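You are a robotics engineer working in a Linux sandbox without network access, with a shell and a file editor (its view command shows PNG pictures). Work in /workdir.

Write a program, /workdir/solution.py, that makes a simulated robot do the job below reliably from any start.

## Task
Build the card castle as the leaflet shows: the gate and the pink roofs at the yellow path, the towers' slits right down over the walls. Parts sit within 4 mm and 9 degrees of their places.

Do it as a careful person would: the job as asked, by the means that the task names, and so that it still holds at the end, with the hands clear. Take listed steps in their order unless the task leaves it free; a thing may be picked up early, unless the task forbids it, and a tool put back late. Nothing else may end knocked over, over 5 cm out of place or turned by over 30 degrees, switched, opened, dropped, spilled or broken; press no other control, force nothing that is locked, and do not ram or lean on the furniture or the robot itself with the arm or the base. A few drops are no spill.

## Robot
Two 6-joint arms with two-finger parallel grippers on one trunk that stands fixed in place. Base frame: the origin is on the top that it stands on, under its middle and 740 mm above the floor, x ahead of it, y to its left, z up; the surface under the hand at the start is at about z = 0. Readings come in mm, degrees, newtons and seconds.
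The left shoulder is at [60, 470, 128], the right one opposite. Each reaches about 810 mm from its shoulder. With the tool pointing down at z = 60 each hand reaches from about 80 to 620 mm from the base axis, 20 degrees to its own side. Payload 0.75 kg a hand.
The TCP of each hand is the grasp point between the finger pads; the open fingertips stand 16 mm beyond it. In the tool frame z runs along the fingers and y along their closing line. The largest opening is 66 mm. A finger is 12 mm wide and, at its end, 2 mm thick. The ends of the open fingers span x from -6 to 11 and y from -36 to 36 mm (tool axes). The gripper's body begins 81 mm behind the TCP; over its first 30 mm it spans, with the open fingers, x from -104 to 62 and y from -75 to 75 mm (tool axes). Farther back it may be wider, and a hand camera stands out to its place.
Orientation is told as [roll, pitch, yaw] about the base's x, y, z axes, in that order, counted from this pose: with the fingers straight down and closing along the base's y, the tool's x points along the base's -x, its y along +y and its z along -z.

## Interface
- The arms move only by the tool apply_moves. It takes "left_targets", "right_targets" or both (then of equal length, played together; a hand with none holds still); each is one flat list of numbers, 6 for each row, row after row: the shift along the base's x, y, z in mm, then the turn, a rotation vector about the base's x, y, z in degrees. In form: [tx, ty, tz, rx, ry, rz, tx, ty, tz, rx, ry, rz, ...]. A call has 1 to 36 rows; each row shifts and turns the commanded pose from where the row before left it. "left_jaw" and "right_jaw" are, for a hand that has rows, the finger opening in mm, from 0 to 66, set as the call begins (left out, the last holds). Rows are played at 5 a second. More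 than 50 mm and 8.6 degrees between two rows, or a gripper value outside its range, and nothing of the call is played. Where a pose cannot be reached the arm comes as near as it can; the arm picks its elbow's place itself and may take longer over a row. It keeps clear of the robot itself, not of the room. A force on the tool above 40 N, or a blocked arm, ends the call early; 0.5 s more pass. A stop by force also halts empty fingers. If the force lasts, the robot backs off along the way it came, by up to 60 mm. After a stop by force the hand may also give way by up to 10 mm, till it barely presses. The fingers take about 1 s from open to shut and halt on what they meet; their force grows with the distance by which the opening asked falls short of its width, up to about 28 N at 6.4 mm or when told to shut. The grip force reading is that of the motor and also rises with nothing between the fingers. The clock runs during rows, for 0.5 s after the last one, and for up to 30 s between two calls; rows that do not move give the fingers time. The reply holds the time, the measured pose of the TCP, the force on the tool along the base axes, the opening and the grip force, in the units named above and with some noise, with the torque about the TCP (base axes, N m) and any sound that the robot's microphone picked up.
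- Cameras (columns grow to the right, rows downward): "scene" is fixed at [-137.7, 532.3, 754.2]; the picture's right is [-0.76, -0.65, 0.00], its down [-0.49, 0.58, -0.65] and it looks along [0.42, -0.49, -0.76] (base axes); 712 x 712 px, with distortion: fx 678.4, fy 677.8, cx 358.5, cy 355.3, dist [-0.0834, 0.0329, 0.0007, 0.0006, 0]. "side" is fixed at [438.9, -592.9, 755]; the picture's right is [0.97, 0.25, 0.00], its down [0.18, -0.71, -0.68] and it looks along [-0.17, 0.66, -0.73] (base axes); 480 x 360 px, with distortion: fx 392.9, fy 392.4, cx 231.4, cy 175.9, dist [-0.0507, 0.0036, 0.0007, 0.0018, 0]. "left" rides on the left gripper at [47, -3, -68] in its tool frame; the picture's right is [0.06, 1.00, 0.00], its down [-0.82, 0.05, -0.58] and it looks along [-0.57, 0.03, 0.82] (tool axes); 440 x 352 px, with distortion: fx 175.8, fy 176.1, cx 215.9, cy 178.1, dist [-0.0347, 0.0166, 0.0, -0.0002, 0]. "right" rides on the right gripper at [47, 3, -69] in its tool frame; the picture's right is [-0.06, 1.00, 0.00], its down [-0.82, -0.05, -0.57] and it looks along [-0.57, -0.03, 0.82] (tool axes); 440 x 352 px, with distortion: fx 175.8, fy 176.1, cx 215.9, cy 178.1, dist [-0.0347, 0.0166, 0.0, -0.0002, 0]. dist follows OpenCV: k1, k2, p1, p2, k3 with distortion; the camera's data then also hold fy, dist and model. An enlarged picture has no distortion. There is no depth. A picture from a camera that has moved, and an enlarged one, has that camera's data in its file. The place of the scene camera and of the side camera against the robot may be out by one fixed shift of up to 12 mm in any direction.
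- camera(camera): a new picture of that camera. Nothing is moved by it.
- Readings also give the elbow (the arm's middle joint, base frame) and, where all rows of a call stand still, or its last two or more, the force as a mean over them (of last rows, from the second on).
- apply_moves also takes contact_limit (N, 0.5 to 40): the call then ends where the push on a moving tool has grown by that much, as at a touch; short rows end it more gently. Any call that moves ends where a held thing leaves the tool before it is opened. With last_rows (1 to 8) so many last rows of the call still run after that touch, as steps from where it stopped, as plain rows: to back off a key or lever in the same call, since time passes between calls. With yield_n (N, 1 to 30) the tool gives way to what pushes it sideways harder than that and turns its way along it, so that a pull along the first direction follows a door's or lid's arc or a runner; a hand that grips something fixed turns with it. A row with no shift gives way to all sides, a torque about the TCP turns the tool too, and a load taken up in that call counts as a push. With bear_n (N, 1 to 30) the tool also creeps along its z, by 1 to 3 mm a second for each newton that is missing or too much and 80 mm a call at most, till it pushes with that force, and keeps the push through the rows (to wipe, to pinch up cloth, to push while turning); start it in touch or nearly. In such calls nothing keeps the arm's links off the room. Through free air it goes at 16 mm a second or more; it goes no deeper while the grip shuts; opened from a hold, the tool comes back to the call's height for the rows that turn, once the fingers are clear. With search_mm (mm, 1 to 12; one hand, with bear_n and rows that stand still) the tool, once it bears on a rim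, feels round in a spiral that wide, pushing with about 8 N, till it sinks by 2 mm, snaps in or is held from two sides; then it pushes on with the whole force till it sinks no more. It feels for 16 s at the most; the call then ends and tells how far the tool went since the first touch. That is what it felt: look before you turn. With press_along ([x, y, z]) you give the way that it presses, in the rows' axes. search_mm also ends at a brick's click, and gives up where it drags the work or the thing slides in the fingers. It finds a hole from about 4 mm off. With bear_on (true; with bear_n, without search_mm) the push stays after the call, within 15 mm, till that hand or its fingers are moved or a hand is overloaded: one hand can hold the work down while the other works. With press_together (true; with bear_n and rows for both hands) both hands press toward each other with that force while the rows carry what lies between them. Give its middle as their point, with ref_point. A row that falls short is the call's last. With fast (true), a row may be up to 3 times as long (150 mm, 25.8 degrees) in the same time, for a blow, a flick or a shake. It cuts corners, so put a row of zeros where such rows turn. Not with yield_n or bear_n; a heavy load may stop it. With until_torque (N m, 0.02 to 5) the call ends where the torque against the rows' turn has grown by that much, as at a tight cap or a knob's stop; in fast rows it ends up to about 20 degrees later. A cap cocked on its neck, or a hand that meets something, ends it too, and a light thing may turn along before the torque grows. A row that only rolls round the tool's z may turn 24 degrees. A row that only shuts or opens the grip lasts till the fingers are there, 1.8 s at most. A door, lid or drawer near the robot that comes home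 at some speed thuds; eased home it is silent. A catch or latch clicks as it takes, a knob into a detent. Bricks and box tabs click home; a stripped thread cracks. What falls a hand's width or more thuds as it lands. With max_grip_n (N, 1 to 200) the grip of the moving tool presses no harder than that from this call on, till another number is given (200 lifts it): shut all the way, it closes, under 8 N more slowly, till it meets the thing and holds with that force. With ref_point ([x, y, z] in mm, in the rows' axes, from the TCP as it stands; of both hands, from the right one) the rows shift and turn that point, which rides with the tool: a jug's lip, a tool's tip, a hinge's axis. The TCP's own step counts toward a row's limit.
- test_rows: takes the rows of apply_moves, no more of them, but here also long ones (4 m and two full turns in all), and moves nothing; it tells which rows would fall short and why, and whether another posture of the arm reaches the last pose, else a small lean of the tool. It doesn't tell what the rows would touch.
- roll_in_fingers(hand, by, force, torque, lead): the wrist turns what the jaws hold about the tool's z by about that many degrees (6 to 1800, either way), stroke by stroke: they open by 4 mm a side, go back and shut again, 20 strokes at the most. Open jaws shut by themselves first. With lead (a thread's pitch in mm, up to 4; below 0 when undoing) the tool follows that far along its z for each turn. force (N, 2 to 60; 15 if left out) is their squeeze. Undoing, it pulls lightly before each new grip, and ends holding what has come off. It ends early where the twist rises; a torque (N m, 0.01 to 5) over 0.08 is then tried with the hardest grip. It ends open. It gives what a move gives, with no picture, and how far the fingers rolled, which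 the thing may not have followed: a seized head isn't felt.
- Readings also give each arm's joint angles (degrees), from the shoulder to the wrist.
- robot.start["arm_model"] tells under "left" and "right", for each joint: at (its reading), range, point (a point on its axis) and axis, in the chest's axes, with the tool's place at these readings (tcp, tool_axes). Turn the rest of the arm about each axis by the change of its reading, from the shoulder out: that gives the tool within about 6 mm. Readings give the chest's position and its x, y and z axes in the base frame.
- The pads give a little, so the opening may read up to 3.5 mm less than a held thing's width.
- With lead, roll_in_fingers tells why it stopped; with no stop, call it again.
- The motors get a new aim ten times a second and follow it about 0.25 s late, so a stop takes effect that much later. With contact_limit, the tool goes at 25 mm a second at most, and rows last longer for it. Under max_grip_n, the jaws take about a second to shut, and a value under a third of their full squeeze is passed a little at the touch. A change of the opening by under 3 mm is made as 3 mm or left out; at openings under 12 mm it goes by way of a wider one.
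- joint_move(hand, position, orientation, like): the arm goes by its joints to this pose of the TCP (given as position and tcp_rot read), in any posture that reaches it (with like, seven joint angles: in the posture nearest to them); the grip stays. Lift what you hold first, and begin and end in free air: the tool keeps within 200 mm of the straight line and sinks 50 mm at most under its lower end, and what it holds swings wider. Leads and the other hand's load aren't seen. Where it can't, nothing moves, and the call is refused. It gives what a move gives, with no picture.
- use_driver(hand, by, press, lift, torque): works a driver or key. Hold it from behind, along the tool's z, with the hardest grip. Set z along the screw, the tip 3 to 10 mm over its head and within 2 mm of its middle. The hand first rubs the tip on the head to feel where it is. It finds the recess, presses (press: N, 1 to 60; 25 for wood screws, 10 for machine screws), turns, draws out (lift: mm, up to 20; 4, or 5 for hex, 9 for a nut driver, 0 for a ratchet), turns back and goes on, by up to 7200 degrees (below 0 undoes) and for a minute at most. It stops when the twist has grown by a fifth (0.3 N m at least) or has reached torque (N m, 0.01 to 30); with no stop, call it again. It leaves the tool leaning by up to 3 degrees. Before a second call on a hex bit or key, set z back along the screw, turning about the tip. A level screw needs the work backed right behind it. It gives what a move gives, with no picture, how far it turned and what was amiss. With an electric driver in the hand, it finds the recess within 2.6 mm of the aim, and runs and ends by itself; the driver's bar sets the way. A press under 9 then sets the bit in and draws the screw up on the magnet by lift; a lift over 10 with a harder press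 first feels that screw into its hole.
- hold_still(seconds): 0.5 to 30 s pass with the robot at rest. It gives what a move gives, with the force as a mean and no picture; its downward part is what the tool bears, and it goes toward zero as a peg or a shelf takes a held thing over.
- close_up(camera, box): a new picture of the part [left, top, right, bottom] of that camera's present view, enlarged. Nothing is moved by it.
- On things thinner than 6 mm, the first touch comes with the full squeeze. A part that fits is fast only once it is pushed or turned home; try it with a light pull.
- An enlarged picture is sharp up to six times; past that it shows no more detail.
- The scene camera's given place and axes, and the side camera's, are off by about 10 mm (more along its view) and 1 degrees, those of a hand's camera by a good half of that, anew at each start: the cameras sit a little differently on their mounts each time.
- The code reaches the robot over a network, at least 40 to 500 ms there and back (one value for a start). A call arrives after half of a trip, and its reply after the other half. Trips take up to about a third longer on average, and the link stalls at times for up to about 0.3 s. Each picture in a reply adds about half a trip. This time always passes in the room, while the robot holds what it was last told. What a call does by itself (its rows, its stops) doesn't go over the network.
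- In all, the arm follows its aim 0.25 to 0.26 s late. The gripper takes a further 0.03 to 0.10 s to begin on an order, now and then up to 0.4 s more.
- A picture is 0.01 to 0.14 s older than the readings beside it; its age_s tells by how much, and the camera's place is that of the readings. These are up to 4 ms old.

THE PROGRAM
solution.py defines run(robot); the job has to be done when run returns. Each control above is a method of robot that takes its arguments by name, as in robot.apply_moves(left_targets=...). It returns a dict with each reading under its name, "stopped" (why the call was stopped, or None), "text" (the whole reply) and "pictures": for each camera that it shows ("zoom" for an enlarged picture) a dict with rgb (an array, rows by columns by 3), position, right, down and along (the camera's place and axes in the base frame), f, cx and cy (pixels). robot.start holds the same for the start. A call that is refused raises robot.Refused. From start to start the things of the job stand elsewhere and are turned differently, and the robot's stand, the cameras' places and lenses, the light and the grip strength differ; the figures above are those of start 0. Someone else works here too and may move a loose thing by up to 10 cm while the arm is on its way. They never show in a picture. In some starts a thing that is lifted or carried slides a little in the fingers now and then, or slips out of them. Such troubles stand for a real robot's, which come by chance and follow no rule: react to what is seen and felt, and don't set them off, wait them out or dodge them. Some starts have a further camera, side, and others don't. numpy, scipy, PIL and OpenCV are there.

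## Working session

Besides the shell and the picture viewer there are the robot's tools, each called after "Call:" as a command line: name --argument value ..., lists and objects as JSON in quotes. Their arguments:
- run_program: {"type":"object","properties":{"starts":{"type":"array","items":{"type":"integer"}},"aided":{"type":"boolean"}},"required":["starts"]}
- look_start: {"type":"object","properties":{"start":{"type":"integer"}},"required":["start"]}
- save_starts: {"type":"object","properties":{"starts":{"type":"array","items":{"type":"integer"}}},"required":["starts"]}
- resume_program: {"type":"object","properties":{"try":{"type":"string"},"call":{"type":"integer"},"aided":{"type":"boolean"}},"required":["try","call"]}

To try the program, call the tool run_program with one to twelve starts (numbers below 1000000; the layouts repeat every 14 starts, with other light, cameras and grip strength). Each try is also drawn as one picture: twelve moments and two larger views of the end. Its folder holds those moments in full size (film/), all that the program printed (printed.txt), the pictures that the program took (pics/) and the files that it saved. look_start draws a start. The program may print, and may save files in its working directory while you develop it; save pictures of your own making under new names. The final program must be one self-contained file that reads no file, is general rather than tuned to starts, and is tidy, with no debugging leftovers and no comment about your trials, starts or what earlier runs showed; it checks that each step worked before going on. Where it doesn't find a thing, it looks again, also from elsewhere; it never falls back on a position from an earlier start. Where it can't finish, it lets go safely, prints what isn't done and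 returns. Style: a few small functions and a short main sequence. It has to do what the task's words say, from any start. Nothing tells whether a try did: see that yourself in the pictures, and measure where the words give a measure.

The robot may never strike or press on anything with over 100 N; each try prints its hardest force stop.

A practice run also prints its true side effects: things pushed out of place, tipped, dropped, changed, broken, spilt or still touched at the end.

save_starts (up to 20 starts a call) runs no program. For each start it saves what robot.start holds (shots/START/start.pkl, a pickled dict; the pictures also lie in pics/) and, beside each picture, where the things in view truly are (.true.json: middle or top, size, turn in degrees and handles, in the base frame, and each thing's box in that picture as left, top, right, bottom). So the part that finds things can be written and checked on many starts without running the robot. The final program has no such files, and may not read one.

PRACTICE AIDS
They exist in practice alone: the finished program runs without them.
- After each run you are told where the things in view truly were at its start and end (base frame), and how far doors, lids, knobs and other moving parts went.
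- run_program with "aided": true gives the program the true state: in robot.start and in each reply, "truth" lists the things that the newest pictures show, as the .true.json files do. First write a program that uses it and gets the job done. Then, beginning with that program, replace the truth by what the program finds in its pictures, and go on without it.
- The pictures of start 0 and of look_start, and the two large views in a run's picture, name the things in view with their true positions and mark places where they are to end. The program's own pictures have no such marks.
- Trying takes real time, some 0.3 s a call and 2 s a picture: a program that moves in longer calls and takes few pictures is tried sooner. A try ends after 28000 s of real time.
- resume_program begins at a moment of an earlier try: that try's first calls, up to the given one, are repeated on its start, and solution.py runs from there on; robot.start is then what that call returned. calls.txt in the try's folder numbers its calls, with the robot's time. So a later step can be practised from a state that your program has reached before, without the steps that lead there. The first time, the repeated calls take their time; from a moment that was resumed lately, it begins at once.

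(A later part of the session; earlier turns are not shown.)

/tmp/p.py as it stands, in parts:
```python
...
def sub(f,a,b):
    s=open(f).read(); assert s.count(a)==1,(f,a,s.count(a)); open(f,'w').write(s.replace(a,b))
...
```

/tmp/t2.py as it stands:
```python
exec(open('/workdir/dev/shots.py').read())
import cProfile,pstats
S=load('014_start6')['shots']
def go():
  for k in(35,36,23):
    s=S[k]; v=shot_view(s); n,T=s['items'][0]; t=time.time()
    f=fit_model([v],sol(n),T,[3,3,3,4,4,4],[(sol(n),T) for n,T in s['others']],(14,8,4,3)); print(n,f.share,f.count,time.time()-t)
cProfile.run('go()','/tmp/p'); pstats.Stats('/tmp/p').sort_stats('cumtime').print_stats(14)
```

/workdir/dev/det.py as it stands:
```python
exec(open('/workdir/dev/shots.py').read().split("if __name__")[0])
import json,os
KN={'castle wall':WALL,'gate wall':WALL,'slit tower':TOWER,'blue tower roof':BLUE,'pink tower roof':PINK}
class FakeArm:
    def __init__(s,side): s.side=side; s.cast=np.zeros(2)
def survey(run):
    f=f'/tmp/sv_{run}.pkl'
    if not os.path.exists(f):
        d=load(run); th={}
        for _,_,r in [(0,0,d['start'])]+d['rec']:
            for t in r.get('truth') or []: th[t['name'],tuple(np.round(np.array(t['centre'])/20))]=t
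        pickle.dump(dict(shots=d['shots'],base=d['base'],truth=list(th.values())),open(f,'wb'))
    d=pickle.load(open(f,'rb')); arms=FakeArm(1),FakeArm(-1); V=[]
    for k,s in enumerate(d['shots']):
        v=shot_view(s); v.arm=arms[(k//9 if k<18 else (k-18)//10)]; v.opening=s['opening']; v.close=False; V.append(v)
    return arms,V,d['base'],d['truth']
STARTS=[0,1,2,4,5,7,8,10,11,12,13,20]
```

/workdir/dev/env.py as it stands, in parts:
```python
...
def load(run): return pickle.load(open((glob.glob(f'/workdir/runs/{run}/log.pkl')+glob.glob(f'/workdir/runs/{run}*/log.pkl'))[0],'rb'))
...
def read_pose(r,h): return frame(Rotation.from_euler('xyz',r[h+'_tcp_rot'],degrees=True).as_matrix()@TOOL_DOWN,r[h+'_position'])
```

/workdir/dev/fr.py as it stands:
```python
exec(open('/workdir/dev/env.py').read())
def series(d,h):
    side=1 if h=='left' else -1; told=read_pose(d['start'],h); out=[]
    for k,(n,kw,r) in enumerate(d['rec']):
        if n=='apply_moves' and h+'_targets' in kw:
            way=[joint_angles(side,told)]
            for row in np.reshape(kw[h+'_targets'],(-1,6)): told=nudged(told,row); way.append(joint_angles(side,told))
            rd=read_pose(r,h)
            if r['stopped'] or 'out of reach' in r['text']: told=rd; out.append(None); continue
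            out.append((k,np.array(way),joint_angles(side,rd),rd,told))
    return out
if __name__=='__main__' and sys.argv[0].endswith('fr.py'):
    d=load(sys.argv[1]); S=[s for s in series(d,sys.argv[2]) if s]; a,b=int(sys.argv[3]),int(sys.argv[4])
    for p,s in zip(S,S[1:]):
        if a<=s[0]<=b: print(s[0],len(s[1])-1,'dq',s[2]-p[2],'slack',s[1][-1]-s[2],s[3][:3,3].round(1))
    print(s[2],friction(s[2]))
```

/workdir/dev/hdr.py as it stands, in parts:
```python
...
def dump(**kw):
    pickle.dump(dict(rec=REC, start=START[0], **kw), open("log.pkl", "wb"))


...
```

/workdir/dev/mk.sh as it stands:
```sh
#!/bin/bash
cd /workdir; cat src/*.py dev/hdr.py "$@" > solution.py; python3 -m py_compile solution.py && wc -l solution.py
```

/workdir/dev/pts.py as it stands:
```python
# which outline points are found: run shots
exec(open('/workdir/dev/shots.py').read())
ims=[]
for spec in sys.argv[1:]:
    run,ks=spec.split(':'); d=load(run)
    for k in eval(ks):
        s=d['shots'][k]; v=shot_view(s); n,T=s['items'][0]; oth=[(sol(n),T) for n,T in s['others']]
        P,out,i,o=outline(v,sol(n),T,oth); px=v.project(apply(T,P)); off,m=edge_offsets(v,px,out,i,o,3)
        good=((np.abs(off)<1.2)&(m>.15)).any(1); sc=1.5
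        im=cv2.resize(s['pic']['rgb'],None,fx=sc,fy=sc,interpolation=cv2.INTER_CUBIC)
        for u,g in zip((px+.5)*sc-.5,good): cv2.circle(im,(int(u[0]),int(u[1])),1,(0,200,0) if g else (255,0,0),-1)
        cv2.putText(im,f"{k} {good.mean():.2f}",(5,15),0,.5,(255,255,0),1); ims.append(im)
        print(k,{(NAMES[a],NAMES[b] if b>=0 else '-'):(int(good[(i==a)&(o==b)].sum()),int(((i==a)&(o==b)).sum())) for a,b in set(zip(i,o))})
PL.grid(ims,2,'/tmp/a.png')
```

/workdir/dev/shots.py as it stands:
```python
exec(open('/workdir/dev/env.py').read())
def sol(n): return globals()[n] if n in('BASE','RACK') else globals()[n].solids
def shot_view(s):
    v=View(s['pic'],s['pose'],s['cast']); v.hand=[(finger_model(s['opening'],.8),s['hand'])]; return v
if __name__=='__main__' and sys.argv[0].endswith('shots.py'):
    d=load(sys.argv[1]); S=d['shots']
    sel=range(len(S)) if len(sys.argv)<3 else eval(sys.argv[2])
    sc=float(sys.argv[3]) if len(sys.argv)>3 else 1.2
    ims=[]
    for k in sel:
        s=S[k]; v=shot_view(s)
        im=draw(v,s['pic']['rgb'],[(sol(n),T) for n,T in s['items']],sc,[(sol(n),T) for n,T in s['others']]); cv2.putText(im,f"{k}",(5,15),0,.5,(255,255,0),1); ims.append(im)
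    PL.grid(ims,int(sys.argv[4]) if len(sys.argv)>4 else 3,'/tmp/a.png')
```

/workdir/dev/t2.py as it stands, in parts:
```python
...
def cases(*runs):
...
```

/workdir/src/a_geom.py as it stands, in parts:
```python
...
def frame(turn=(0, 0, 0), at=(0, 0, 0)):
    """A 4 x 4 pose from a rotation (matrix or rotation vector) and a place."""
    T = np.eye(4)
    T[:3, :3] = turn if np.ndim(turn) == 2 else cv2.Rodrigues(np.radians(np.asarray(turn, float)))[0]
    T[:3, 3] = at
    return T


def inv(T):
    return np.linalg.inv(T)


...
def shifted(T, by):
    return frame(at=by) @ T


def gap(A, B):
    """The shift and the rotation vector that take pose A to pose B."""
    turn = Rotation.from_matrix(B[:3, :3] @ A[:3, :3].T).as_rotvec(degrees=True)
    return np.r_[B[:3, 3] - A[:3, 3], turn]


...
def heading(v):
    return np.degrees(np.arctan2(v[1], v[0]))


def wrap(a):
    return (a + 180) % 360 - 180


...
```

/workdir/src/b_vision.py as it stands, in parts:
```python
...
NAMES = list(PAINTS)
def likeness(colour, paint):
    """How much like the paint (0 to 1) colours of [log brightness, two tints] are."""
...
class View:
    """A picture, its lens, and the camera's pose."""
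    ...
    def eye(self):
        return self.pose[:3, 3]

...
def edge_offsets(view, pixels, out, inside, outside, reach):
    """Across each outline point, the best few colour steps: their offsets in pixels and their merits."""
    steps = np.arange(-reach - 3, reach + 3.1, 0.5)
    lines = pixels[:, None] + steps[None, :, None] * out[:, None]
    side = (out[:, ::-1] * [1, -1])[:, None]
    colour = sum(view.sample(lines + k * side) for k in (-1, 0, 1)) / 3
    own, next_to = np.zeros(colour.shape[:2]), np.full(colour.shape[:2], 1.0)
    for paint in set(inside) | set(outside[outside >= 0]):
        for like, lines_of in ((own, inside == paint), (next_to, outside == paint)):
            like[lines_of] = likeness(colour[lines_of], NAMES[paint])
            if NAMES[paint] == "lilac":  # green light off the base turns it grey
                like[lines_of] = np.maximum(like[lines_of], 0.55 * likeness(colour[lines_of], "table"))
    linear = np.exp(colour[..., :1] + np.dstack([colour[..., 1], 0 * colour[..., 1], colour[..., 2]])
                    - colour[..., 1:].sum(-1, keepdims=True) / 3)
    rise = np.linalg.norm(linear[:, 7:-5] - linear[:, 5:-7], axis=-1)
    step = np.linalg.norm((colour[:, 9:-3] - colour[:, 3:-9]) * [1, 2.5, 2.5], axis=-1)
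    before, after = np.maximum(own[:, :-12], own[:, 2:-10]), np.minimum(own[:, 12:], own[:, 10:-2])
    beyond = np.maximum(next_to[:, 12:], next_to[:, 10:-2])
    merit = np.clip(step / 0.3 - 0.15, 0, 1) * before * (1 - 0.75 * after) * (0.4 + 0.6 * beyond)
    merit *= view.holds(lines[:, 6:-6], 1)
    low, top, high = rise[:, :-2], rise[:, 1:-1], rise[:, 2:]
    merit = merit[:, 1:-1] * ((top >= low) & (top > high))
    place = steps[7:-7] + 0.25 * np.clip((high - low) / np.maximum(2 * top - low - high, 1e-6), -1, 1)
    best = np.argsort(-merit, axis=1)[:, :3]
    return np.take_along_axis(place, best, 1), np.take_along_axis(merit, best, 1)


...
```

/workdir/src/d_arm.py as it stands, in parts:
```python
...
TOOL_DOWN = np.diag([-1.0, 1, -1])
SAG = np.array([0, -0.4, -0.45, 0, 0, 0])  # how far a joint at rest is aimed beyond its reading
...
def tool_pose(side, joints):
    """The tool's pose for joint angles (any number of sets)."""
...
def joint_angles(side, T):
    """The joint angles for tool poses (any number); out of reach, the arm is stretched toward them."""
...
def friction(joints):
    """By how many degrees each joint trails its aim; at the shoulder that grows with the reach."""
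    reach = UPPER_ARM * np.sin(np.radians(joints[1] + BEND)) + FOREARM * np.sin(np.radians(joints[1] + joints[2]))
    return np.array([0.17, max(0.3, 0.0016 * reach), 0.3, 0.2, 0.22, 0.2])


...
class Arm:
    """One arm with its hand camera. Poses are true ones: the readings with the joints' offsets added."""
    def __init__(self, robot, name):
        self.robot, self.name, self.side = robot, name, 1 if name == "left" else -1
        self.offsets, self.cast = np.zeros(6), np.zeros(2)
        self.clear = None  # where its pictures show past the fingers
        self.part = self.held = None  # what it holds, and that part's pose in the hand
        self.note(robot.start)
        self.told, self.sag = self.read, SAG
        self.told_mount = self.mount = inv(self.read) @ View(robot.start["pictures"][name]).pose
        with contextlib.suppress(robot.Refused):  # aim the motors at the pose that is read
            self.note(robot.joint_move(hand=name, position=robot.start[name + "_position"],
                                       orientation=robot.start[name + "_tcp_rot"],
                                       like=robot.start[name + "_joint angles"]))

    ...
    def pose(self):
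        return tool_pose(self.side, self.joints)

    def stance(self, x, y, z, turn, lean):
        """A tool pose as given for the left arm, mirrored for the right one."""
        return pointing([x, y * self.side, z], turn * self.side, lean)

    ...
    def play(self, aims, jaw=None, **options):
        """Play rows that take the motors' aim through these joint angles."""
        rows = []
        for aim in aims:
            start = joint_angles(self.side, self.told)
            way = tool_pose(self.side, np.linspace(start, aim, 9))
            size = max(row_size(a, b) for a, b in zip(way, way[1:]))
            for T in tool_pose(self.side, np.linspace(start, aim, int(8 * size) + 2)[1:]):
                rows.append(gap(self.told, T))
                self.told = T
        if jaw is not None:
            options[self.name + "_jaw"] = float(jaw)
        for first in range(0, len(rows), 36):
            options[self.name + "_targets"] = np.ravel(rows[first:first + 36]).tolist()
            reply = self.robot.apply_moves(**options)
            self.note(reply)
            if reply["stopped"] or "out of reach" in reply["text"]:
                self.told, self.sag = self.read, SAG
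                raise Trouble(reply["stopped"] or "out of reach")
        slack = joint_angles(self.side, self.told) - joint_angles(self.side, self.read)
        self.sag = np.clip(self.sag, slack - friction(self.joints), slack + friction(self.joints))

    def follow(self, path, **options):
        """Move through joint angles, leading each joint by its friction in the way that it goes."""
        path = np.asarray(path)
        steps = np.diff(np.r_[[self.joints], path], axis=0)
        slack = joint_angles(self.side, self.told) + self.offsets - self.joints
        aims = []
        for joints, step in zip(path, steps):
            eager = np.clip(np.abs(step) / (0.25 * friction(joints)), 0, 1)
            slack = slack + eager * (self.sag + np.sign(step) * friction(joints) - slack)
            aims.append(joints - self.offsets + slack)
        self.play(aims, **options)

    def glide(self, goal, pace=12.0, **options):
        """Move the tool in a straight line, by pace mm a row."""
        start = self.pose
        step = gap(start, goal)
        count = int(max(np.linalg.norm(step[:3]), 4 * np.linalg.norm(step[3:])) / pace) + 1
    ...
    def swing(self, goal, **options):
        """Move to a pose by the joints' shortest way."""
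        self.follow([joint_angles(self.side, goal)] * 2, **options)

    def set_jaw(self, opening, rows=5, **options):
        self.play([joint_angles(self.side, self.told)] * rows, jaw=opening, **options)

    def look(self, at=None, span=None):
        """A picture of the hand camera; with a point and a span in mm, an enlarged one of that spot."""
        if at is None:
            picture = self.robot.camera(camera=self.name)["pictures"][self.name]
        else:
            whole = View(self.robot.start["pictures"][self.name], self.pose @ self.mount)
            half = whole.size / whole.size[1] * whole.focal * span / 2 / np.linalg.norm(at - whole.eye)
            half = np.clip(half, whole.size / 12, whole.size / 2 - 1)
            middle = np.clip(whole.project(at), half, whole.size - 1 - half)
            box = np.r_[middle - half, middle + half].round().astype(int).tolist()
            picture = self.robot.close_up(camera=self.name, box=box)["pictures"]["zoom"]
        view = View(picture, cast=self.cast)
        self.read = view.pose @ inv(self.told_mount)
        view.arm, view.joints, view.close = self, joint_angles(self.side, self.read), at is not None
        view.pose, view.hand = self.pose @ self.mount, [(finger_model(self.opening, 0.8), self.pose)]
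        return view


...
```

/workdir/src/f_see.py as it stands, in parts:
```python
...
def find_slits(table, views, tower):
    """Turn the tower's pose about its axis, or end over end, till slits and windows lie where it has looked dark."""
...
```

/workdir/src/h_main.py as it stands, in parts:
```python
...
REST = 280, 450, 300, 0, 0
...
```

```bash
cd /workdir; python3 - <<'E'
exec(open('/workdir/dev/fr.py').read().split("if __name__")[0])
d=load('028_start5'); S={s[0]:s for s in series(d,'left') if s}
for k in range(234,256):
    n,kw,r=d['rec'][k]
    if k in S: print(k,r['left_joint angles'],'rd',S[k][2],'told',S[k][1][-1],r['left_tcp_rot'],np.round(r['left_force'],0))
    else:
        p=list(r['pictures'].values())[0]; T=View(p).pose@inv(inv(read_pose(d['start'],'left'))@View(d['start']['pictures']['left']).pose); print(k,n,' '*30,joint_angles(1,T),T[:3,3])
E
```

```text
234 [72.6, 15.6, 0.0, 100.4, 19.0, 29.8, -28.6] rd [-72.63  15.49 100.48 -19.1   29.76  28.69] told [-72.72  15.5  100.36 -19.39  28.94  28.58] [-0.6, -36.7, -87.4] [-0. -1.  2.]
235 close_up                                [-72.55  15.61 100.5  -19.28  29.58  28.93] [185.69 -38.3  108.78]
236 camera                                [-72.55  15.62 100.53 -19.28  29.56  28.92] [185.59 -38.19 108.54]
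237 close_up                                [-72.55  15.63 100.56 -19.28  29.56  28.92] [185.59 -38.08 108.31]
238 [72.4, 16.4, 0.0, 102.2, 20.0, 26.5, -29.7] rd [-72.4   16.36 102.27 -19.96  26.46  29.58] told [-72.31  16.4  101.76 -20.02  26.36  29.46] [-0.1, -37.2, -86.8] [ 1. -1.  2.]
239 [72.1, 16.4, 0.0, 102.3, 20.2, 27.0, -30.2] rd [-72.04  16.34 102.32 -20.25  26.97  30.2 ] told [-72.13  15.49 101.16 -19.6   27.08  29.36] [-0.2, -36.8, -86.9] [ 0. -1. -1.]
240 [72.2, 16.4, 0.0, 101.9, 19.1, 27.4, -29.2] rd [-72.21  16.31 101.97 -19.07  27.31  29.12] told [-72.47  15.26 100.72 -18.89  27.29  28.72] [0.2, -36.6, -87.1] [-0.  1. -2.]
241 [72.2, 16.3, 0.0, 101.8, 19.0, 27.3, -29.1] rd [-72.24  16.32 101.83 -19.15  27.25  29.15] told [-72.48  15.17 100.62 -19.36  26.85  29.17] [0.2, -36.8, -87.1] [ 1.  0. -3.]
242 close_up                                [-72.14  16.37 101.8  -19.29  27.22  29.42] [191.37 -36.25  97.52]
243 [72.4, 16.7, 0.0, 101.8, 20.6, 26.5, -30.9] rd [-72.36  16.68 101.8  -20.72  26.47  30.98] told [-72.47  16.58 101.47 -20.1   26.23  30.04] [0.2, -37.5, -87.7] [-0. -1.  1.]
244 close_up                                [-72.25  16.72 101.89 -20.95  26.34  31.28] [189.63 -39.04  96.08]
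245 [72.3, 16.8, 0.0, 102.0, 20.3, 26.0, -30.3] rd [-72.32  16.81 102.06 -20.32  25.93  30.24] told [-72.29  16.9  102.07 -19.52  25.75  29.35] [0.2, -37.5, -87.1] [0. 1. 7.]
246 close_up                                [-72.24  16.84 102.13 -20.65  25.84  30.63] [190.65 -38.69  94.21]
247 [72.5, 16.9, 0.0, 102.2, 20.0, 25.1, -29.6] rd [-72.49  16.86 102.25 -20.1   25.04  29.7 ] told [-72.36  17.28 102.6  -19.57  25.34  29.56] [0.4, -38.0, -86.8] [-1. -2. 12.]
248 close_up                                [-72.43  16.87 102.36 -20.3   24.9   29.85] [190.77 -39.84  93.98]
249 [72.4, 16.8, 0.0, 102.3, 20.2, 25.3, -29.9] rd [-72.42  16.77 102.35 -20.36  25.2   29.91] told [-72.15  17.6  102.88 -19.51  26.05  30.3 ] [0.2, -37.9, -86.7] [-1. -1. 14.]
250 close_up                                [-72.32  16.79 102.45 -20.58  25.1   30.3 ] [190.92 -38.9   93.8 ]
251 [72.3, 16.7, 0.0, 102.3, 20.1, 25.9, -30.2] rd [-72.28  16.72 102.24 -20.25  25.93  30.29] told [-72.04  18.02 103.   -19.37  26.65  30.79] [0.3, -37.4, -87.2] [ 0. -1. 17.]
252 close_up                                [-72.22  16.75 102.35 -20.4   25.7   30.54] [191.06 -37.75  93.74]
253 [72.1, 16.3, 0.0, 102.0, 17.7, 29.0, -28.8] rd [-72.08  16.25 102.03 -17.88  28.94  28.92] told [-72.04  15.36 101.23 -17.8   29.06  28.69] [0.5, -34.9, -88.0] [-0.  1.  0.]
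254 close_up                                [-72.    16.31 102.01 -17.97  28.94  29.1 ] [191.08 -29.84  92.97]
255 [73.4, 20.7, 0.0, 89.0, 7.6, 47.6, -18.8] rd [-73.4   20.72  89.01  -7.57  47.55  18.73] told [-73.64  20.77  88.45  -7.41  47.27  18.28] [0.3, -23.6, -88.2] [ 0. -1.  2.]
```

```bash
cd /workdir; python3 - <<'E'
exec(open('/workdir/dev/fr.py').read().split("if __name__")[0])
for run in ('028_start5','028_start3','028_start2'):
  d=load(run)
  for h in ('left','right'):
    M=inv(read_pose(d['start'],h))@View(d['start']['pictures'][h]).pose; G=[];H=[];J=[]
    R=d['rec']
    for a,b in zip(R,R[1:]):
        if a[0]=='apply_moves' and h+'_targets' in a[1] and b[0] in('camera','close_up') and b[1]['camera']==h:
            T=View(list(b[2]['pictures'].values())[0]).pose@inv(M); A=read_pose(a[2],h)
            G.append(gap(np.eye(4),inv(A)@T))
            if h+'_position' in b[2]: H.append(gap(np.eye(4),inv(read_pose(b[2],h))@T))
            q=np.array(a[2][h+'_joint angles'])[[0,1,3,4,5,6]]*[-1,1,1,-1,1,-1]; J.append(q-joint_angles(1 if h=='left' else -1,A))
    print(run,h,len(G),np.median(G,0),np.std(G,0),len(H),np.median(J,0),np.std(J,0))
print(R[236][2].keys())
E
```

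```text
028_start5 left 162 [ 0.82  0.56  0.16 -0.   -0.05  0.03] [0.5  0.51 0.32 0.04 0.05 0.05] 0 [-0.01  0.02 -0.01  0.02 -0.01  0.04] [0.04 0.05 0.05 0.06 0.06 0.06]
028_start5 right 117 [-1.   -0.18  0.17 -0.01 -0.04  0.02] [0.58 0.5  0.34 0.06 0.06 0.07] 0 [-103.86    0.02   -0.    -10.98   -0.02  159.94] [ 59.21   0.05   0.07  38.19   0.06 207.  ]
028_start3 left 122 [ 0.08  0.96 -0.12 -0.1  -0.09  0.04] [0.46 0.51 0.28 0.08 0.08 0.05] 0 [-0.01  0.01 -0.01  0.01  0.01  0.03] [0.04 0.05 0.06 0.06 0.06 0.05]
028_start3 right 107 [-0.85 -0.16  0.14 -0.07 -0.05  0.02] [0.38 0.45 0.37 0.07 0.08 0.06] 0 [-127.97    0.01   -0.02  -38.07   -0.    155.54] [ 32.16   0.04   0.06  30.71   0.06 144.29]
028_start2 left 230 [ 1.07  0.64  0.08 -0.14 -0.02 -0.03] [0.63 0.57 0.29 0.06 0.06 0.05] 0 [-0.01  0.02 -0.02  0.01  0.01  0.03] [0.04 0.04 0.05 0.07 0.06 0.07]
028_start2 right 273 [-1.16  1.17  0.62 -0.07  0.11 -0.01] [0.47 0.53 0.32 0.05 0.05 0.04] 0 [-129.11    0.02   -0.02  -44.64   -0.01  189.59] [ 43.24   0.04   0.05  39.43   0.06 157.91]
dict_keys(['stopped', 'text', '2.74 times; it has an f, cx and cy of its own', 'truth', 'pictures'])
```

```bash
cd /workdir; python3 - <<'E'
exec(open('/workdir/dev/fr.py').read().split("if __name__")[0])
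for run in ('028_start5','028_start3','028_start2'):
  d=load(run)
  for h in ('left','right'):
    M=inv(read_pose(d['start'],h))@View(d['start']['pictures'][h]).pose; G=[];A_=[];N=[]
    R=d['rec']
    for a,b in zip(R,R[1:]):
        if a[0]=='apply_moves' and h+'_targets' in a[1] and b[0] in('camera','close_up') and b[1]['camera']==h:
            T=View(list(b[2]['pictures'].values())[0]).pose@inv(M); A=read_pose(a[2],h)
            G.append(gap(A,T)[:3]); A_.append(np.c_[np.eye(3),A[:3,:3]]); N.append(b[0]=='camera')
    G=np.array(G);A_=np.array(A_); N=np.array(N); x=np.linalg.lstsq(A_.reshape(-1,6),G.ravel(),rcond=None)[0]; r=G-A_@x
    print(run,h,x,r.std(0),r[N].std(0),r[~N].std(0),r[~N].mean(0), M[:3,3])
print(d['start']['pictures']['left']['position'],d['start']['left_position'],d['start']['pictures']['left']['right'])
print(R[300][2]['text'][:900] if R[300][0]=='apply_moves' else R[301][2]['text'][:900])
E
```

```text
028_start5 left [ 0.75 -0.29  0.16  0.77 -0.05  0.36] [0.18 0.2  0.29] [0.19 0.22 0.21] [0.17 0.18 0.32] [-0.01  0.02 -0.04] [ 46.25  -2.82 -68.87]
028_start5 right [-0.74  0.02  0.22 -0.62 -0.44  0.26] [0.2  0.24 0.28] [0.18 0.21 0.2 ] [0.22 0.27 0.34] [-0.   -0.01 -0.06] [ 47.64   3.24 -68.73]
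028_start3 left [ 0.23 -0.63  0.16  0.15  0.65  0.04] [0.18 0.17 0.26] [0.17 0.19 0.23] [0.18 0.17 0.26] [ 0.    0.01 -0.01] [ 46.85  -3.34 -68.56]
028_start3 right [-0.48  0.39  0.11 -0.43 -0.19  0.12] [0.18 0.2  0.36] [0.17 0.24 0.17] [0.17 0.19 0.38] [ 0.02  0.   -0.03] [ 47.42   3.04 -68.62]
028_start2 left [0.99 0.11 0.26 0.88 0.04 0.46] [0.16 0.15 0.2 ] [0.13 0.16 0.16] [0.17 0.15 0.22] [-0.01  0.    0.01] [ 46.15  -2.7  -68.95]
028_start2 right [-0.81 -0.39  0.16 -0.79  0.52  0.58] [0.16 0.17 0.21] [0.18 0.17 0.17] [0.16 0.17 0.21] [ 0.    0.   -0.04] [ 47.93   2.39 -69.01]
[351.5 466.4 352. ] [396.8, 469.3, 282.5] [-0.06  1.    0.  ]
time: 500.8
left_position: [184.9, 357.6, 150.5]
left_tcp_rot: [3.1, -16.6, 114.3]
left_force: [2.4, -1.5, 1.0]
left_moment: [0.04, 0.13, 0.01]
left_gripper_width: 62.9
left_grip_force: 0.1
left_joint angles: [45.3, -23.1, 0.0, 129.7, -2.8, 90.0, 160.4]
left_elbow: [15.9, 514.9, 427.1]
right_position: [322.7, -288.5, 273.6]
right_tcp_rot: [4.0, -24.3, 117.4]
right_force: [-0.3, 0.0, -0.3]
right_moment: [-0.01, -0.01, 0.02]
right_gripper_width: 65.9
right_grip_force: 0.1
right_joint angles: [20.2, -4.8, 0.0, 90.4, 23.9, 101.0, -94.8]
right_elbow: [92.2, -458.1, 432.1]
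left joints allow a turn about the tool's z of: [330.0, -10.0]
chest position: [-0.1, -0.0, 128.0]
chest axes: [[1.0, 0.0, 0.0], [0.0, 1.0, 0.0], [0.0, 0.0, 1.0]]
```

```bash
cd /workdir; cat > dev/fr2.py <<'E'
exec(open('/workdir/dev/fr.py').read().split("if __name__")[0])
import os
if not os.path.exists('/tmp/fr2.pkl'):
    D={}
    for s in range(8):
        d=load(f'028_start{s}')
        for h in ('left','right'): D[s,h]=[x and (*x,d['rec'][x[0]][2][h+'_force'][2]) for x in series(d,h)]
    pickle.dump(D,open('/tmp/fr2.pkl','wb'))
D=pickle.load(open('/tmp/fr2.pkl','rb'))
def samples(S):
    for p,s in zip(S,S[1:]):
        if p is None or s is None: yield None; continue
        way=s[1]; st=np.diff(way,axis=0); q=s[2]; dq=q-p[2]
        mono=(st*np.sign(dq)>-0.02).all(0)
        yield q,dq,way[-1]-q,mono&(np.abs(dq)>0.1)&(np.sign(way[-1]-way[0])==np.sign(dq)),len(st),s[5]
if __name__=='__main__' and sys.argv[0].endswith('fr2.py'):
  for key,S in D.items():
    R=[x for x in samples(S) if x and np.abs(x[1]).max()<4 and x[5]<8]
    o=[]
    for j in range(6):
        Q=[(np.sign(x[1][j])*friction(x[0])[j],x[2][j]) for x in R if x[3][j]]
        Q=np.array(Q)
        if len(Q)<10: continue
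        A=np.c_[np.ones(len(Q)),Q[:,0]]; c=np.linalg.lstsq(A,Q[:,1],rcond=None)[0]; r=Q[:,1]-A@c
        o.append(f"{c[0]:5.2f} x{c[1]:.2f} ±{1.48*np.median(abs(r)):.2f}")
    print(key[0],key[1][0],len(R),' | '.join(o))
E
python3 dev/fr2.py
```

```text
0 l 151 -0.09 x0.98 ±0.17 | -0.89 x1.04 ±0.35 | -0.08 x1.27 ±0.24 | -0.13 x0.62 ±0.18 | -0.26 x0.61 ±0.25 |  0.05 x0.83 ±0.23
0 r 121  0.26 x0.68 ±0.10 | -0.85 x1.10 ±0.26 | -0.27 x1.00 ±0.16 |  0.09 x0.86 ±0.15 | -0.09 x0.72 ±0.20 |  0.29 x0.71 ±0.20
1 l 164  0.11 x0.65 ±0.17 | -0.90 x1.11 ±0.61 |  0.37 x1.35 ±0.64 | -0.35 x0.92 ±0.79 | -0.46 x1.10 ±0.75 |  0.28 x0.67 ±0.61
1 r 134 -0.04 x0.80 ±0.10 | -0.73 x1.29 ±0.46 | -0.47 x1.23 ±0.26 |  0.11 x0.71 ±0.13 |  0.04 x0.58 ±0.24 | -0.39 x0.68 ±0.22
2 l 205 -0.20 x0.56 ±0.17 | -0.65 x1.16 ±0.31 | -0.69 x0.90 ±0.35 |  0.13 x0.39 ±0.34 |  0.05 x0.57 ±0.22 | -0.29 x0.56 ±0.35
2 r 237 -0.20 x0.39 ±0.30 | -0.07 x0.82 ±0.79 | -0.25 x1.26 ±0.46 |  1.01 x2.32 ±1.41 | -0.46 x0.70 ±0.82 | -0.75 x1.72 ±0.93
3 l 140  0.13 x0.89 ±0.08 | -0.61 x1.02 ±0.22 | -0.97 x0.96 ±0.38 | -0.01 x0.50 ±0.17 |  0.24 x0.63 ±0.28 |  0.11 x0.53 ±0.24
3 r 143  0.08 x0.69 ±0.15 | -0.29 x1.07 ±0.55 | -0.60 x1.00 ±0.24 |  0.14 x0.65 ±0.22 | -0.30 x0.48 ±0.31 |  0.03 x0.56 ±0.24
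4 l 133  0.15 x0.65 ±0.18 | -0.51 x1.03 ±0.47 | -0.17 x1.08 ±0.17 | -0.08 x0.61 ±0.21 | -0.30 x0.78 ±0.22 |  0.53 x0.58 ±0.25
4 r 157 -0.12 x0.72 ±0.14 | -0.99 x1.09 ±0.19 | -0.84 x1.30 ±0.35 | -0.11 x0.52 ±0.22 |  0.45 x0.63 ±0.22 |  0.16 x0.87 ±0.36
5 l 155 -0.29 x0.66 ±0.38 | -0.42 x1.54 ±0.49 | -1.01 x5.10 ±1.21 |  0.41 x0.76 ±0.88 | -0.80 x1.11 ±1.16 | -0.27 x0.47 ±0.37
5 r 96  0.26 x0.82 ±0.15 | -0.02 x0.91 ±0.47 | -0.22 x1.42 ±0.21 |  0.07 x1.13 ±0.32 | -0.52 x1.11 ±0.21 |  0.38 x1.45 ±0.47
6 l 134 -0.08 x0.66 ±0.13 | -0.77 x1.02 ±0.25 | -0.57 x1.12 ±0.14 | -0.03 x0.42 ±0.20 |  0.09 x0.52 ±0.17 | -0.14 x0.56 ±0.22
6 r 130  0.10 x0.89 ±0.10 | -1.15 x1.16 ±0.35 | -0.04 x0.94 ±0.36 |  0.07 x0.92 ±0.16 | -0.17 x0.39 ±0.19 |  0.18 x0.60 ±0.23
7 l 176 -0.37 x0.88 ±0.38 | -0.71 x1.17 ±0.31 | -0.45 x1.26 ±0.20 | -0.10 x0.79 ±0.31 |  0.42 x1.24 ±0.39 | -0.20 x0.79 ±0.48
7 r 163  0.03 x0.54 ±0.09 | -0.77 x1.02 ±0.44 | -0.29 x1.54 ±0.23 |  0.20 x0.90 ±0.32 | -0.28 x0.87 ±0.21 | -0.08 x1.14 ±0.29
```

```bash
cd /workdir; cat > dev/fr3.py <<'E'
exec(open('/workdir/dev/fr2.py').read().split("if __name__")[0].replace("fr.py').read().split(\"if","fr.py').read().split(\"if") if 0 else open('/workdir/dev/fr2.py').read().rsplit("if __name__",1)[0])
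def ev(scale,gain,learn=0):
    E=[];RV=[];T=[]
    for key,S in D.items():
        sag=SAG.copy(); last=np.zeros(6); sc=np.array(scale,float); side=1 if key[1]=='left' else -1
        for x in samples(S):
            if x is None: sag=SAG.copy(); continue
            q,dq,slack,ok,n,load=x; s=np.sign(dq); fr=friction(q)*sc
            e=(slack-sag-s*fr)*ok
            if np.abs(dq).max()<3 and load<8:
                E.append(np.where(ok,e,np.nan)); RV.append(np.where(ok&(s*last<0),e*s,np.nan))
                T.append(gap(tool_pose(side,q),tool_pose(side,q+e))[:3])
                if learn: sc=np.clip(sc+learn*np.clip(e*s/friction(q),-.6,.6)*(s*last<0),0.3,2)
            sag=sag+gain*e; sag=np.clip(sag,slack-fr,slack+fr); last=np.where(ok,s,np.where(np.abs(dq)>.1,0,last))
    T=np.array(T)
    print(scale,gain,learn,'mad',1.48*np.nanmedian(np.abs(E),0),'rev bias',np.nanmedian(RV,0),'xy',np.percentile(np.hypot(*T[:,:2].T),[50,90]),'z',np.percentile(np.abs(T[:,2]),[50,90]))
ev([1]*6,0); ev([1]*6,.5); ev([1]*6,1)
s=[.8,1.05,1.05,.6,.6,.6]
ev(s,0); ev(s,.5); ev(s,1); ev(s,.7,.1); ev(s,.7,.2)
E
python3 dev/fr3.py
```

```text
[1, 1, 1, 1, 1, 1] 0 0 mad [0.16 0.21 0.24 0.22 0.26 0.29] rev bias [-0.06  0.1   0.06 -0.1  -0.05 -0.08] xy [0.68 1.7 ] z [0.68 2.58]
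[1, 1, 1, 1, 1, 1] 0.5 0 mad [0.17 0.17 0.2  0.25 0.22 0.28] rev bias [-0.09  0.05 -0.01 -0.15 -0.13 -0.15] xy [0.62 1.55] z [0.51 2.02]
[1, 1, 1, 1, 1, 1] 1 0 mad [0.22 0.16 0.2  0.28 0.24 0.31] rev bias [-0.16 -0.01 -0.04 -0.24 -0.24 -0.29] xy [0.72 1.78] z [0.5  1.97]
[0.8, 1.05, 1.05, 0.6, 0.6, 0.6] 0 0 mad [0.16 0.21 0.24 0.21 0.24 0.26] rev bias [-0.05  0.08  0.04 -0.03  0.05 -0.02] xy [0.66 1.62] z [0.7 2.6]
[0.8, 1.05, 1.05, 0.6, 0.6, 0.6] 0.5 0 mad [0.14 0.17 0.2  0.2  0.22 0.25] rev bias [-0.06  0.   -0.02 -0.06  0.01 -0.05] xy [0.57 1.44] z [0.5  2.03]
[0.8, 1.05, 1.05, 0.6, 0.6, 0.6] 1 0 mad [0.17 0.16 0.2  0.21 0.21 0.27] rev bias [-0.11 -0.05 -0.06 -0.11 -0.07 -0.15] xy [0.59 1.53] z [0.49 1.97]
[0.8, 1.05, 1.05, 0.6, 0.6, 0.6] 0.7 0.1 mad [0.15 0.16 0.2  0.2  0.21 0.25] rev bias [-0.04  0.01 -0.02 -0.04 -0.01 -0.05] xy [0.57 1.46] z [0.47 1.97]
[0.8, 1.05, 1.05, 0.6, 0.6, 0.6] 0.7 0.2 mad [0.15 0.17 0.2  0.2  0.21 0.25] rev bias [-0.04  0.01 -0.01 -0.04 -0.01 -0.05] xy [0.58 1.46] z [0.47 1.98]
```

```bash
cd /workdir; cat > dev/x10.py <<'E'
def run(robot):
    arm = Arm(robot, "right")
    arm.swing(arm.stance(*REST))
    for at, rot in (((30, -321, 20), (4, -34, -151)), ((30, -321, 20), (0, -20, 90)), ((227, 90, 100), (0, -20, 30))):
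        pose = frame(Rotation.from_euler("xyz", rot, degrees=True).as_matrix() @ TOOL_DOWN, at)
        way = [*tool_pose(arm.side, np.linspace(joint_angles(arm.side, arm.told), joint_angles(arm.side, shifted(pose, 150 * Z)), 12)), shifted(pose, 75 * Z), pose]
        r = robot.test_rows(right_targets=np.ravel([gap(a, b) for a, b in zip(way, way[1:])]).tolist())
        print({k: v for k, v in r.items() if k != "truth"})
E
dev/mk.sh dev/x10.py
```

```text
1749 solution.py
```

Call:
run_program --starts '[2]' --aided true

```text
start 2: the program ran to its end; ended at 2 s after 5 calls; force stops 0; side effects: none; picture: runs/029_start2/film.png
truly, at the start (base frame, mm): castle base middle [160.0, -30.0, 10.0], turned -90.0 degrees; gate wall middle [40.0, 216.0, 38.0], turned -95.0 degrees; slit tower middle [211.0, 283.0, 54.0], turned -130.0 degrees; pink tower roof middle [7.0, -214.0, 39.0], turned 101.0 degrees; castle wall middle [85.0, 212.0, 38.0], turned -95.0 degrees; slit tower middle [138.0, 78.0, 33.0], turned -8.0 degrees; pink tower roof middle [135.0, -324.0, 39.0], turned 130.0 degrees; castle wall middle [130.0, 208.0, 38.0], turned -95.0 degrees; slit tower middle [211.0, -174.0, 54.0], turned -111.0 degrees; blue tower roof middle [25.0, -323.0, 39.0], turned 20.0 degrees; castle wall middle [-4.0, 220.0, 38.0], turned -95.0 degrees; slit tower middle [318.0, -292.0, 22.0], turned -86.0 degrees; blue tower roof middle [129.0, -187.0, 39.0], turned -76.0 degrees; coin chute middle [330.0, -695.0, 46.0], turned 180.0 degrees; tower board middle [110.0, -258.0, 3.0], turned -89.0 degrees; castle leaflet middle [438.0, -56.0, 133.0], turned -83.0 degrees
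truly, at the end (base frame, mm): castle base middle [160.0, -30.0, 10.0], turned -90.0 degrees; gate wall middle [40.0, 216.0, 38.0], turned -95.0 degrees; slit tower middle [211.0, 283.0, 54.0], turned -130.0 degrees; pink tower roof middle [7.0, -214.0, 39.0], turned 101.0 degrees; castle wall middle [85.0, 212.0, 38.0], turned -95.0 degrees; slit tower middle [138.0, 78.0, 33.0], turned -8.0 degrees; pink tower roof middle [135.0, -324.0, 39.0], turned 130.0 degrees; castle wall middle [130.0, 208.0, 38.0], turned -95.0 degrees; slit tower middle [211.0, -174.0, 54.0], turned -111.0 degrees; blue tower roof middle [25.0, -323.0, 39.0], turned 20.0 degrees; castle wall middle [-4.0, 220.0, 38.0], turned -95.0 degrees; slit tower middle [318.0, -292.0, 22.0], turned -86.0 degrees; blue tower roof middle [129.0, -187.0, 39.0], turned -76.0 degrees; coin chute middle [330.0, -695.0, 46.0], turned 180.0 degrees; tower board middle [110.0, -258.0, 3.0], turned -89.0 degrees
{'stopped': None, 'text': "right hand would fall short: row 13 (row 13: the arm would meet the robot's body; short by 76.0 mm and 0.0 degrees; no clear posture reaches the last pose from here; it does with the tool turned by [-13.0, 5.0, 5.0] degrees about the base axes)", 'right hand would fall short': "row 13 (row 13: the arm would meet the robot's body; short by 76.0 mm and 0.0 degrees; no clear posture reaches the last pose from here; it does with the tool turned by [-13.0, 5.0, 5.0] degrees about the base axes)", 'pictures': {}}
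{'stopped': None, 'text': "right hand would fall short: row 8, 9, 10, 11, 12, 13 (row 8: the arm would meet the robot's body; short by 14.0 mm and 4.0 degrees; no clear posture reaches the last pose from here)", 'right hand would fall short': "row 8, 9, 10, 11, 12, 13 (row 8: the arm would meet the robot's body; short by 14.0 mm and 4.0 degrees; no clear posture reaches the last pose from here)", 'pictures': {}}
{'stopped': None, 'text': "right hand would fall short: row 11, 12, 13 (row 11: the arm would meet the robot's body; short by 19.0 mm and 1.0 degrees; no clear posture reaches the last pose from here; it does with the tool turned by [3.0, 14.0, 4.0] degrees about the base axes)", 'right hand would fall short': "row 11, 12, 13 (row 11: the arm would meet the robot's body; short by 19.0 mm and 1.0 degrees; no clear posture reaches the last pose from here; it does with the tool turned by [3.0, 14.0, 4.0] degrees about the base axes)", 'pictures': {}}
```

```bash
cd /workdir; cat /tmp/p.py; cp -r src /tmp/src_028; python3 - <<'E'
exec(open('/tmp/p.py').read())
f='src/d_arm.py'
sub(f,'''    return np.array([0.17, max(0.3, 0.0016 * reach), 0.3, 0.2, 0.22, 0.2])''','''    return np.array([0.14, max(0.32, 0.0017 * reach), 0.32, 0.13, 0.14, 0.13])''')
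sub(f,'''        self.told_mount = self.mount = inv(self.read) @ View(robot.start["pictures"][name]).pose
''','''        self.camera = View(robot.start["pictures"][name])
        self.told_mount = self.mount = frame((inv(self.read) @ self.camera.pose)[:3, :3], [47, -2.8 * self.side, -68.5])
        self.bias = self.camera.eye - (self.read @ self.mount)[:3, 3]  # of the places that its pictures are told at
''')
sub(f,'''        slack = joint_angles(self.side, self.told) - joint_angles(self.side, self.read)
        self.sag = np.clip(self.sag, slack - friction(self.joints), slack + friction(self.joints))
''','')
sub(f,'''            aims.append(joints - self.offsets + slack)
        self.play(aims, **options)
''','''            aims.append(joints - self.offsets + slack)
        before = self.joints
        self.play(aims, **options)
        slack, lag, moved = aims[-1] + self.offsets - self.joints, friction(self.joints), self.joints - before
        steady = (np.abs(moved) > 0.1) & (steps * np.sign(moved) > -0.02).all(0)
        self.sag = np.clip(self.sag + steady * (slack - np.sign(moved) * lag - self.sag) / 2, slack - lag, slack + lag)
''')
sub(f,'''    def set_jaw(self''','''    def reaches(self, goal):
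        """Whether the hand can come down to a pose without meeting the robot itself."""
        ends = joint_angles(self.side, np.array([self.told, shifted(goal, 80 * Z), goal])) - self.offsets
        way = tool_pose(self.side, np.r_[np.linspace(ends[0], ends[1], 12), ends[2:]])
        rows = [gap(a, b) for a, b in zip(way, way[1:])]
        reply = self.robot.test_rows(**{self.name + "_targets": np.ravel(rows).tolist()})
        return f" {len(rows)} (" not in reply["text"]  # the last row isn't among those that fall short

    def set_jaw(self''')
sub(f,'''            whole = View(self.robot.start["pictures"][self.name], self.pose @ self.mount)
''','''            whole, whole.pose = self.camera, self.pose @ self.mount
''')
sub(f,'''            whole, whole.pose = self.camera, self.pose @ self.mount
''','''            whole = self.sight(self.pose)
''')
sub(f,'''    def look(self, at''','''    def sight(self, pose):
        """The hand camera's lens at a pose of the tool."""
        self.camera.pose = pose @ self.mount
        return self.camera

    def look(self, at''')
sub(f,'''self.read = view.pose @ inv(self.told_mount)''','''self.read = shifted(view.pose, -self.bias) @ inv(self.told_mount)''')

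f='src/b_vision.py'
sub(f,'''                like[lines_of] = np.maximum(like[lines_of], 0.55 * likeness(colour[lines_of], "table"))
''','''                like[lines_of] = np.maximum(like[lines_of], 0.55 * likeness(colour[lines_of], "table"))
            if NAMES[paint] == "hole":  # light may fall into it
                light = colour[lines_of, :, 0]
                like[lines_of] = np.maximum(like[lines_of], np.clip(2 * (light.max(1)[:, None] - light) - 0.2, 0, 0.7))
''')
E
python3 dev/pts.py "028_start5:[249,336,0,1,2]" "028_start7:[364]"
```

```text
import re
def sub(f,a,b):
    s=open(f).read(); assert s.count(a)==1,(f,a,s.count(a)); open(f,'w').write(s.replace(a,b))
def block(f,start,end,new):
    s=open(f).read(); i=s.index(start); j=s.index(end,i+1) if end else len(s); open(f,'w').write(s[:i]+new+s[j:])
249 {('white', '-'): (73, 79), ('hole', 'pink'): (7, 11), ('hole', '-'): (8, 13), ('hole', 'white'): (64, 67), ('wood', 'white'): (0, 1), ('hole', 'yellow'): (0, 5)}
336 {('white', 'pink'): (10, 10), ('white', '-'): (50, 73), ('hole', 'pink'): (0, 4), ('hole', '-'): (24, 26), ('hole', 'wood'): (11, 20), ('hole', 'white'): (120, 121), ('white', 'yellow'): (1, 1), ('wood', 'white'): (6, 32)}
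0 {('wood', 'white'): (36, 36), ('white', '-'): (86, 88), ('white', 'rim'): (0, 1), ('hole', '-'): (0, 2), ('white', 'wood'): (6, 6), ('hole', 'wood'): (80, 80), ('white', 'lilac'): (36, 36), ('wood', 'lilac'): (3, 4), ('hole', 'white'): (40, 57)}
1 {('white', '-'): (50, 53), ('hole', 'wood'): (86, 86), ('white', 'green'): (7, 7), ('hole', 'white'): (18, 20), ('wood', 'green'): (2, 2), ('wood', 'white'): (36, 36)}
2 {('white', '-'): (67, 74), ('hole', '-'): (3, 6), ('white', 'wood'): (1, 3), ('hole', 'wood'): (82, 82), ('wood', '-'): (3, 4), ('wood', 'rim'): (1, 1), ('white', 'green'): (2, 2), ('white', 'lilac'): (19, 21), ('hole', 'white'): (67, 87), ('wood', 'green'): (0, 1), ('wood', 'white'): (35, 36)}
364 {('white', '-'): (54, 89), ('hole', 'wood'): (41, 98), ('wood', '-'): (4, 6), ('wood', 'hole'): (0, 6), ('hole', 'white'): (39, 40), ('wood', 'white'): (18, 18)}
```

```bash
cd /workdir; cat dev/t1.py; ls runs | tr '\n' ' ' | cut -c1-1500
```

```text
exec(open('/workdir/dev/t2.py').read().split("if __name__")[0])
L=[]
def log(*a): L.append(a)
for n,tb,p,C,far,t in cases(*sys.argv[1:]):
    out=[]; P=p.pose
    for W in (C,far,far+C):
        p.darkness,p.pose=0,P; find_slits(tb,W,p); out.append('%3.0f/%3.0f %4.0f%s'%(L[-1][1],L[-1][2],wrap(heading(p.pose[:3,0])-t['yaw']) if p.tilt<20 else wrap(3*L[-1][3]),'+-'[L[-1][4]<0]))
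    print(n,'%3.0f'%p.tilt,' | '.join(out))
002_start1 003_start3 004_start0 004_start3 004_start6 005_start3 006_start3 007_start3 008_start3 009_start0 009_start1 009_start10 009_start12 009_start2 009_start4 010_start3 011_start3 012_start3 013_start3 014_start6 014_start9 015_start6 015_start9 016_start6 016_start9 017_start0 017_start1 017_start10 017_start11 017_start12 017_start13 017_start2 017_start20 017_start4 017_start5 017_start7 017_start8 018_start13 018_start6 019_start13 019_start6 020_start0 020_start13 020_start2 020_start7 021_start0 021_start13 021_start2 021_start7 022_start15 022_start17 022_start18 022_start19 022_start22 022_start23 022_start25 022_start26 023_start13 023_start17 023_start25 023_start26 024_start25 024_start26 025_start26 026_start26 027_start25 028_start0 028_start1 028_start2 028_start3 028_start4 028_start5 028_start6 028_start7 029_start2 
```

```bash
cd /workdir; cat dev/t2.py | head -30; cat > dev/t3.py <<'E'
exec(open('/workdir/dev/t2.py').read().split("if __name__")[0])
from multiprocessing import Pool
L=[]
def log(*a): L.append(a)
def one(run):
  o=[]
  for n,tb,p,C,far,t in cases(run):
    out=[]; P=p.pose; p.darkness=0
    for W in (far,C):
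        p.pose=P if W is far else p.pose; find_slits(tb,W,p)
    e=wrap(heading(p.pose[:3,0])-t['yaw']) if p.tilt<20 else gap(P,p.pose)[3:]@P[:3,2] if P[:3,2]@p.pose[:3,2]>0 else 180
    o.append((p.tilt,L[-1][1]-L[-1][2],e))
  return run[-2:]+' '+'  '.join('%s%3.0f e%4.0f'%('L' if t>20 else ' ',m,e) for t,m,e in o),o
with Pool(2) as P:
    R=P.map(one,[f'028_start{s}' for s in range(8)]+[f'022_start{s}' for s in (15,18,19,22,23,25,26)]+['021_start13'],1)
    print(*[r[0] for r in R],sep='\n'); A=np.array([x for r in R for x in r[1]]); print('margins',np.percentile(A[:,1],[0,5,10,25,50]),'err',np.percentile(abs(A[A[:,0]<20,2]),[50,90,100]))
E
OMP_NUM_THREADS=1 python3 dev/t3.py
```

```text
exec(open('/workdir/dev/det.py').read())
import re
from PIL import Image
def cases(*runs):
 for run in runs:
  for dr in sorted(glob.glob(f'/workdir/runs/{run}*')):
    d=load(dr.split('/')[-1])
    for line in open(dr+'/log.txt'):
        m=re.search(r'survey (\d+)',line)
        if m: tb,V,A,T=restore(d,int(m.group(1)))
        if 'study tower' in line and '#' in line:
            S=[d['shots'][int(n)] for n in re.findall(r'#(\d+)',line)]; C=[sview(s) for s in S]
            for v in C: v.close=True
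            p=Part(TOWER,S[0]['items'][0][1]); tb.parts=[Part(dict(WALL=WALL,TOWER=TOWER,BLUE=BLUE,PINK=PINK)[n],P) for n,P in S[0]['others'] if n!='BASE']+[p]
            t=min((t for t in S[-1]['truth'] if t['name']=='slit tower'),key=lambda t:np.linalg.norm(t['centre']-p.middle))
            yield dr[-11:],tb,p,C,views_of(V,p.middle),t
if __name__=='__main__':
  rows=[]
  for k,(n,tb,p,C,far,t) in enumerate(cases('021')):
    if k not in (2,3,6,9,17): continue
    turns,heights=grid(np.arange(-90,270,2),np.arange(0,96,1.)).reshape(180,-1,2).transpose(2,0,1); outward=spin(2,turns)[...,0]; row=[]
    for view in C+far[:6]:
        scenery=tb.scenery(but=p); pose=fit_model([view],TUBE,p.pose,[2,2,2,1,1,1],scenery,(4,3)).pose
        points=apply(pose,TOWER_RADIUS*outward+heights[...,None]*Z); rays,pixels=unit(points-view.eye),view.project(points)
        first=cast_rays([(TUBE,pose),*scenery,*view.hand],view.eye,rays.reshape(-1,3))[0].reshape(turns.shape)
        facing=-(rays@pose[:3,:3]*outward).sum(-1); seen=(first==0)&view.holds(pixels)&(facing>.2)
        im=view.sample(pixels,view.picture['rgb'])*seen[...,None]; im[[45,90,157],:4]=255,0,0; im[-1]=0,0,255
        row.append(np.swapaxes(im,0,1)[::-1])
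    rows.append(np.hstack(row+[0*row[0]]*(9-len(row))))
  Image.fromarray(cv2.resize(np.vstack(rows).astype(np.uint8),None,fx=1.2,fy=1.6)).save('/tmp/a.png')multiprocessing.pool.RemoteTraceback: 
"""
Traceback (most recent call last):
  File "/workdir/dev/t3.py", line 7, in one
    for n,tb,p,C,far,t in cases(run):
                          ~~~~~^^^^^
  File "<string>", line 14, in cases
KeyError: 'RACK'
"""

The above exception was the direct cause of the following exception:

Traceback (most recent call last):
  File "/workdir/dev/t3.py", line 15, in <module>
    R=P.map(one,[f'028_start{s}' for s in range(8)]+[f'022_start{s}' for s in (15,18,19,22,23,25,26)]+['021_start13'],1)
KeyError: 'RACK'
```

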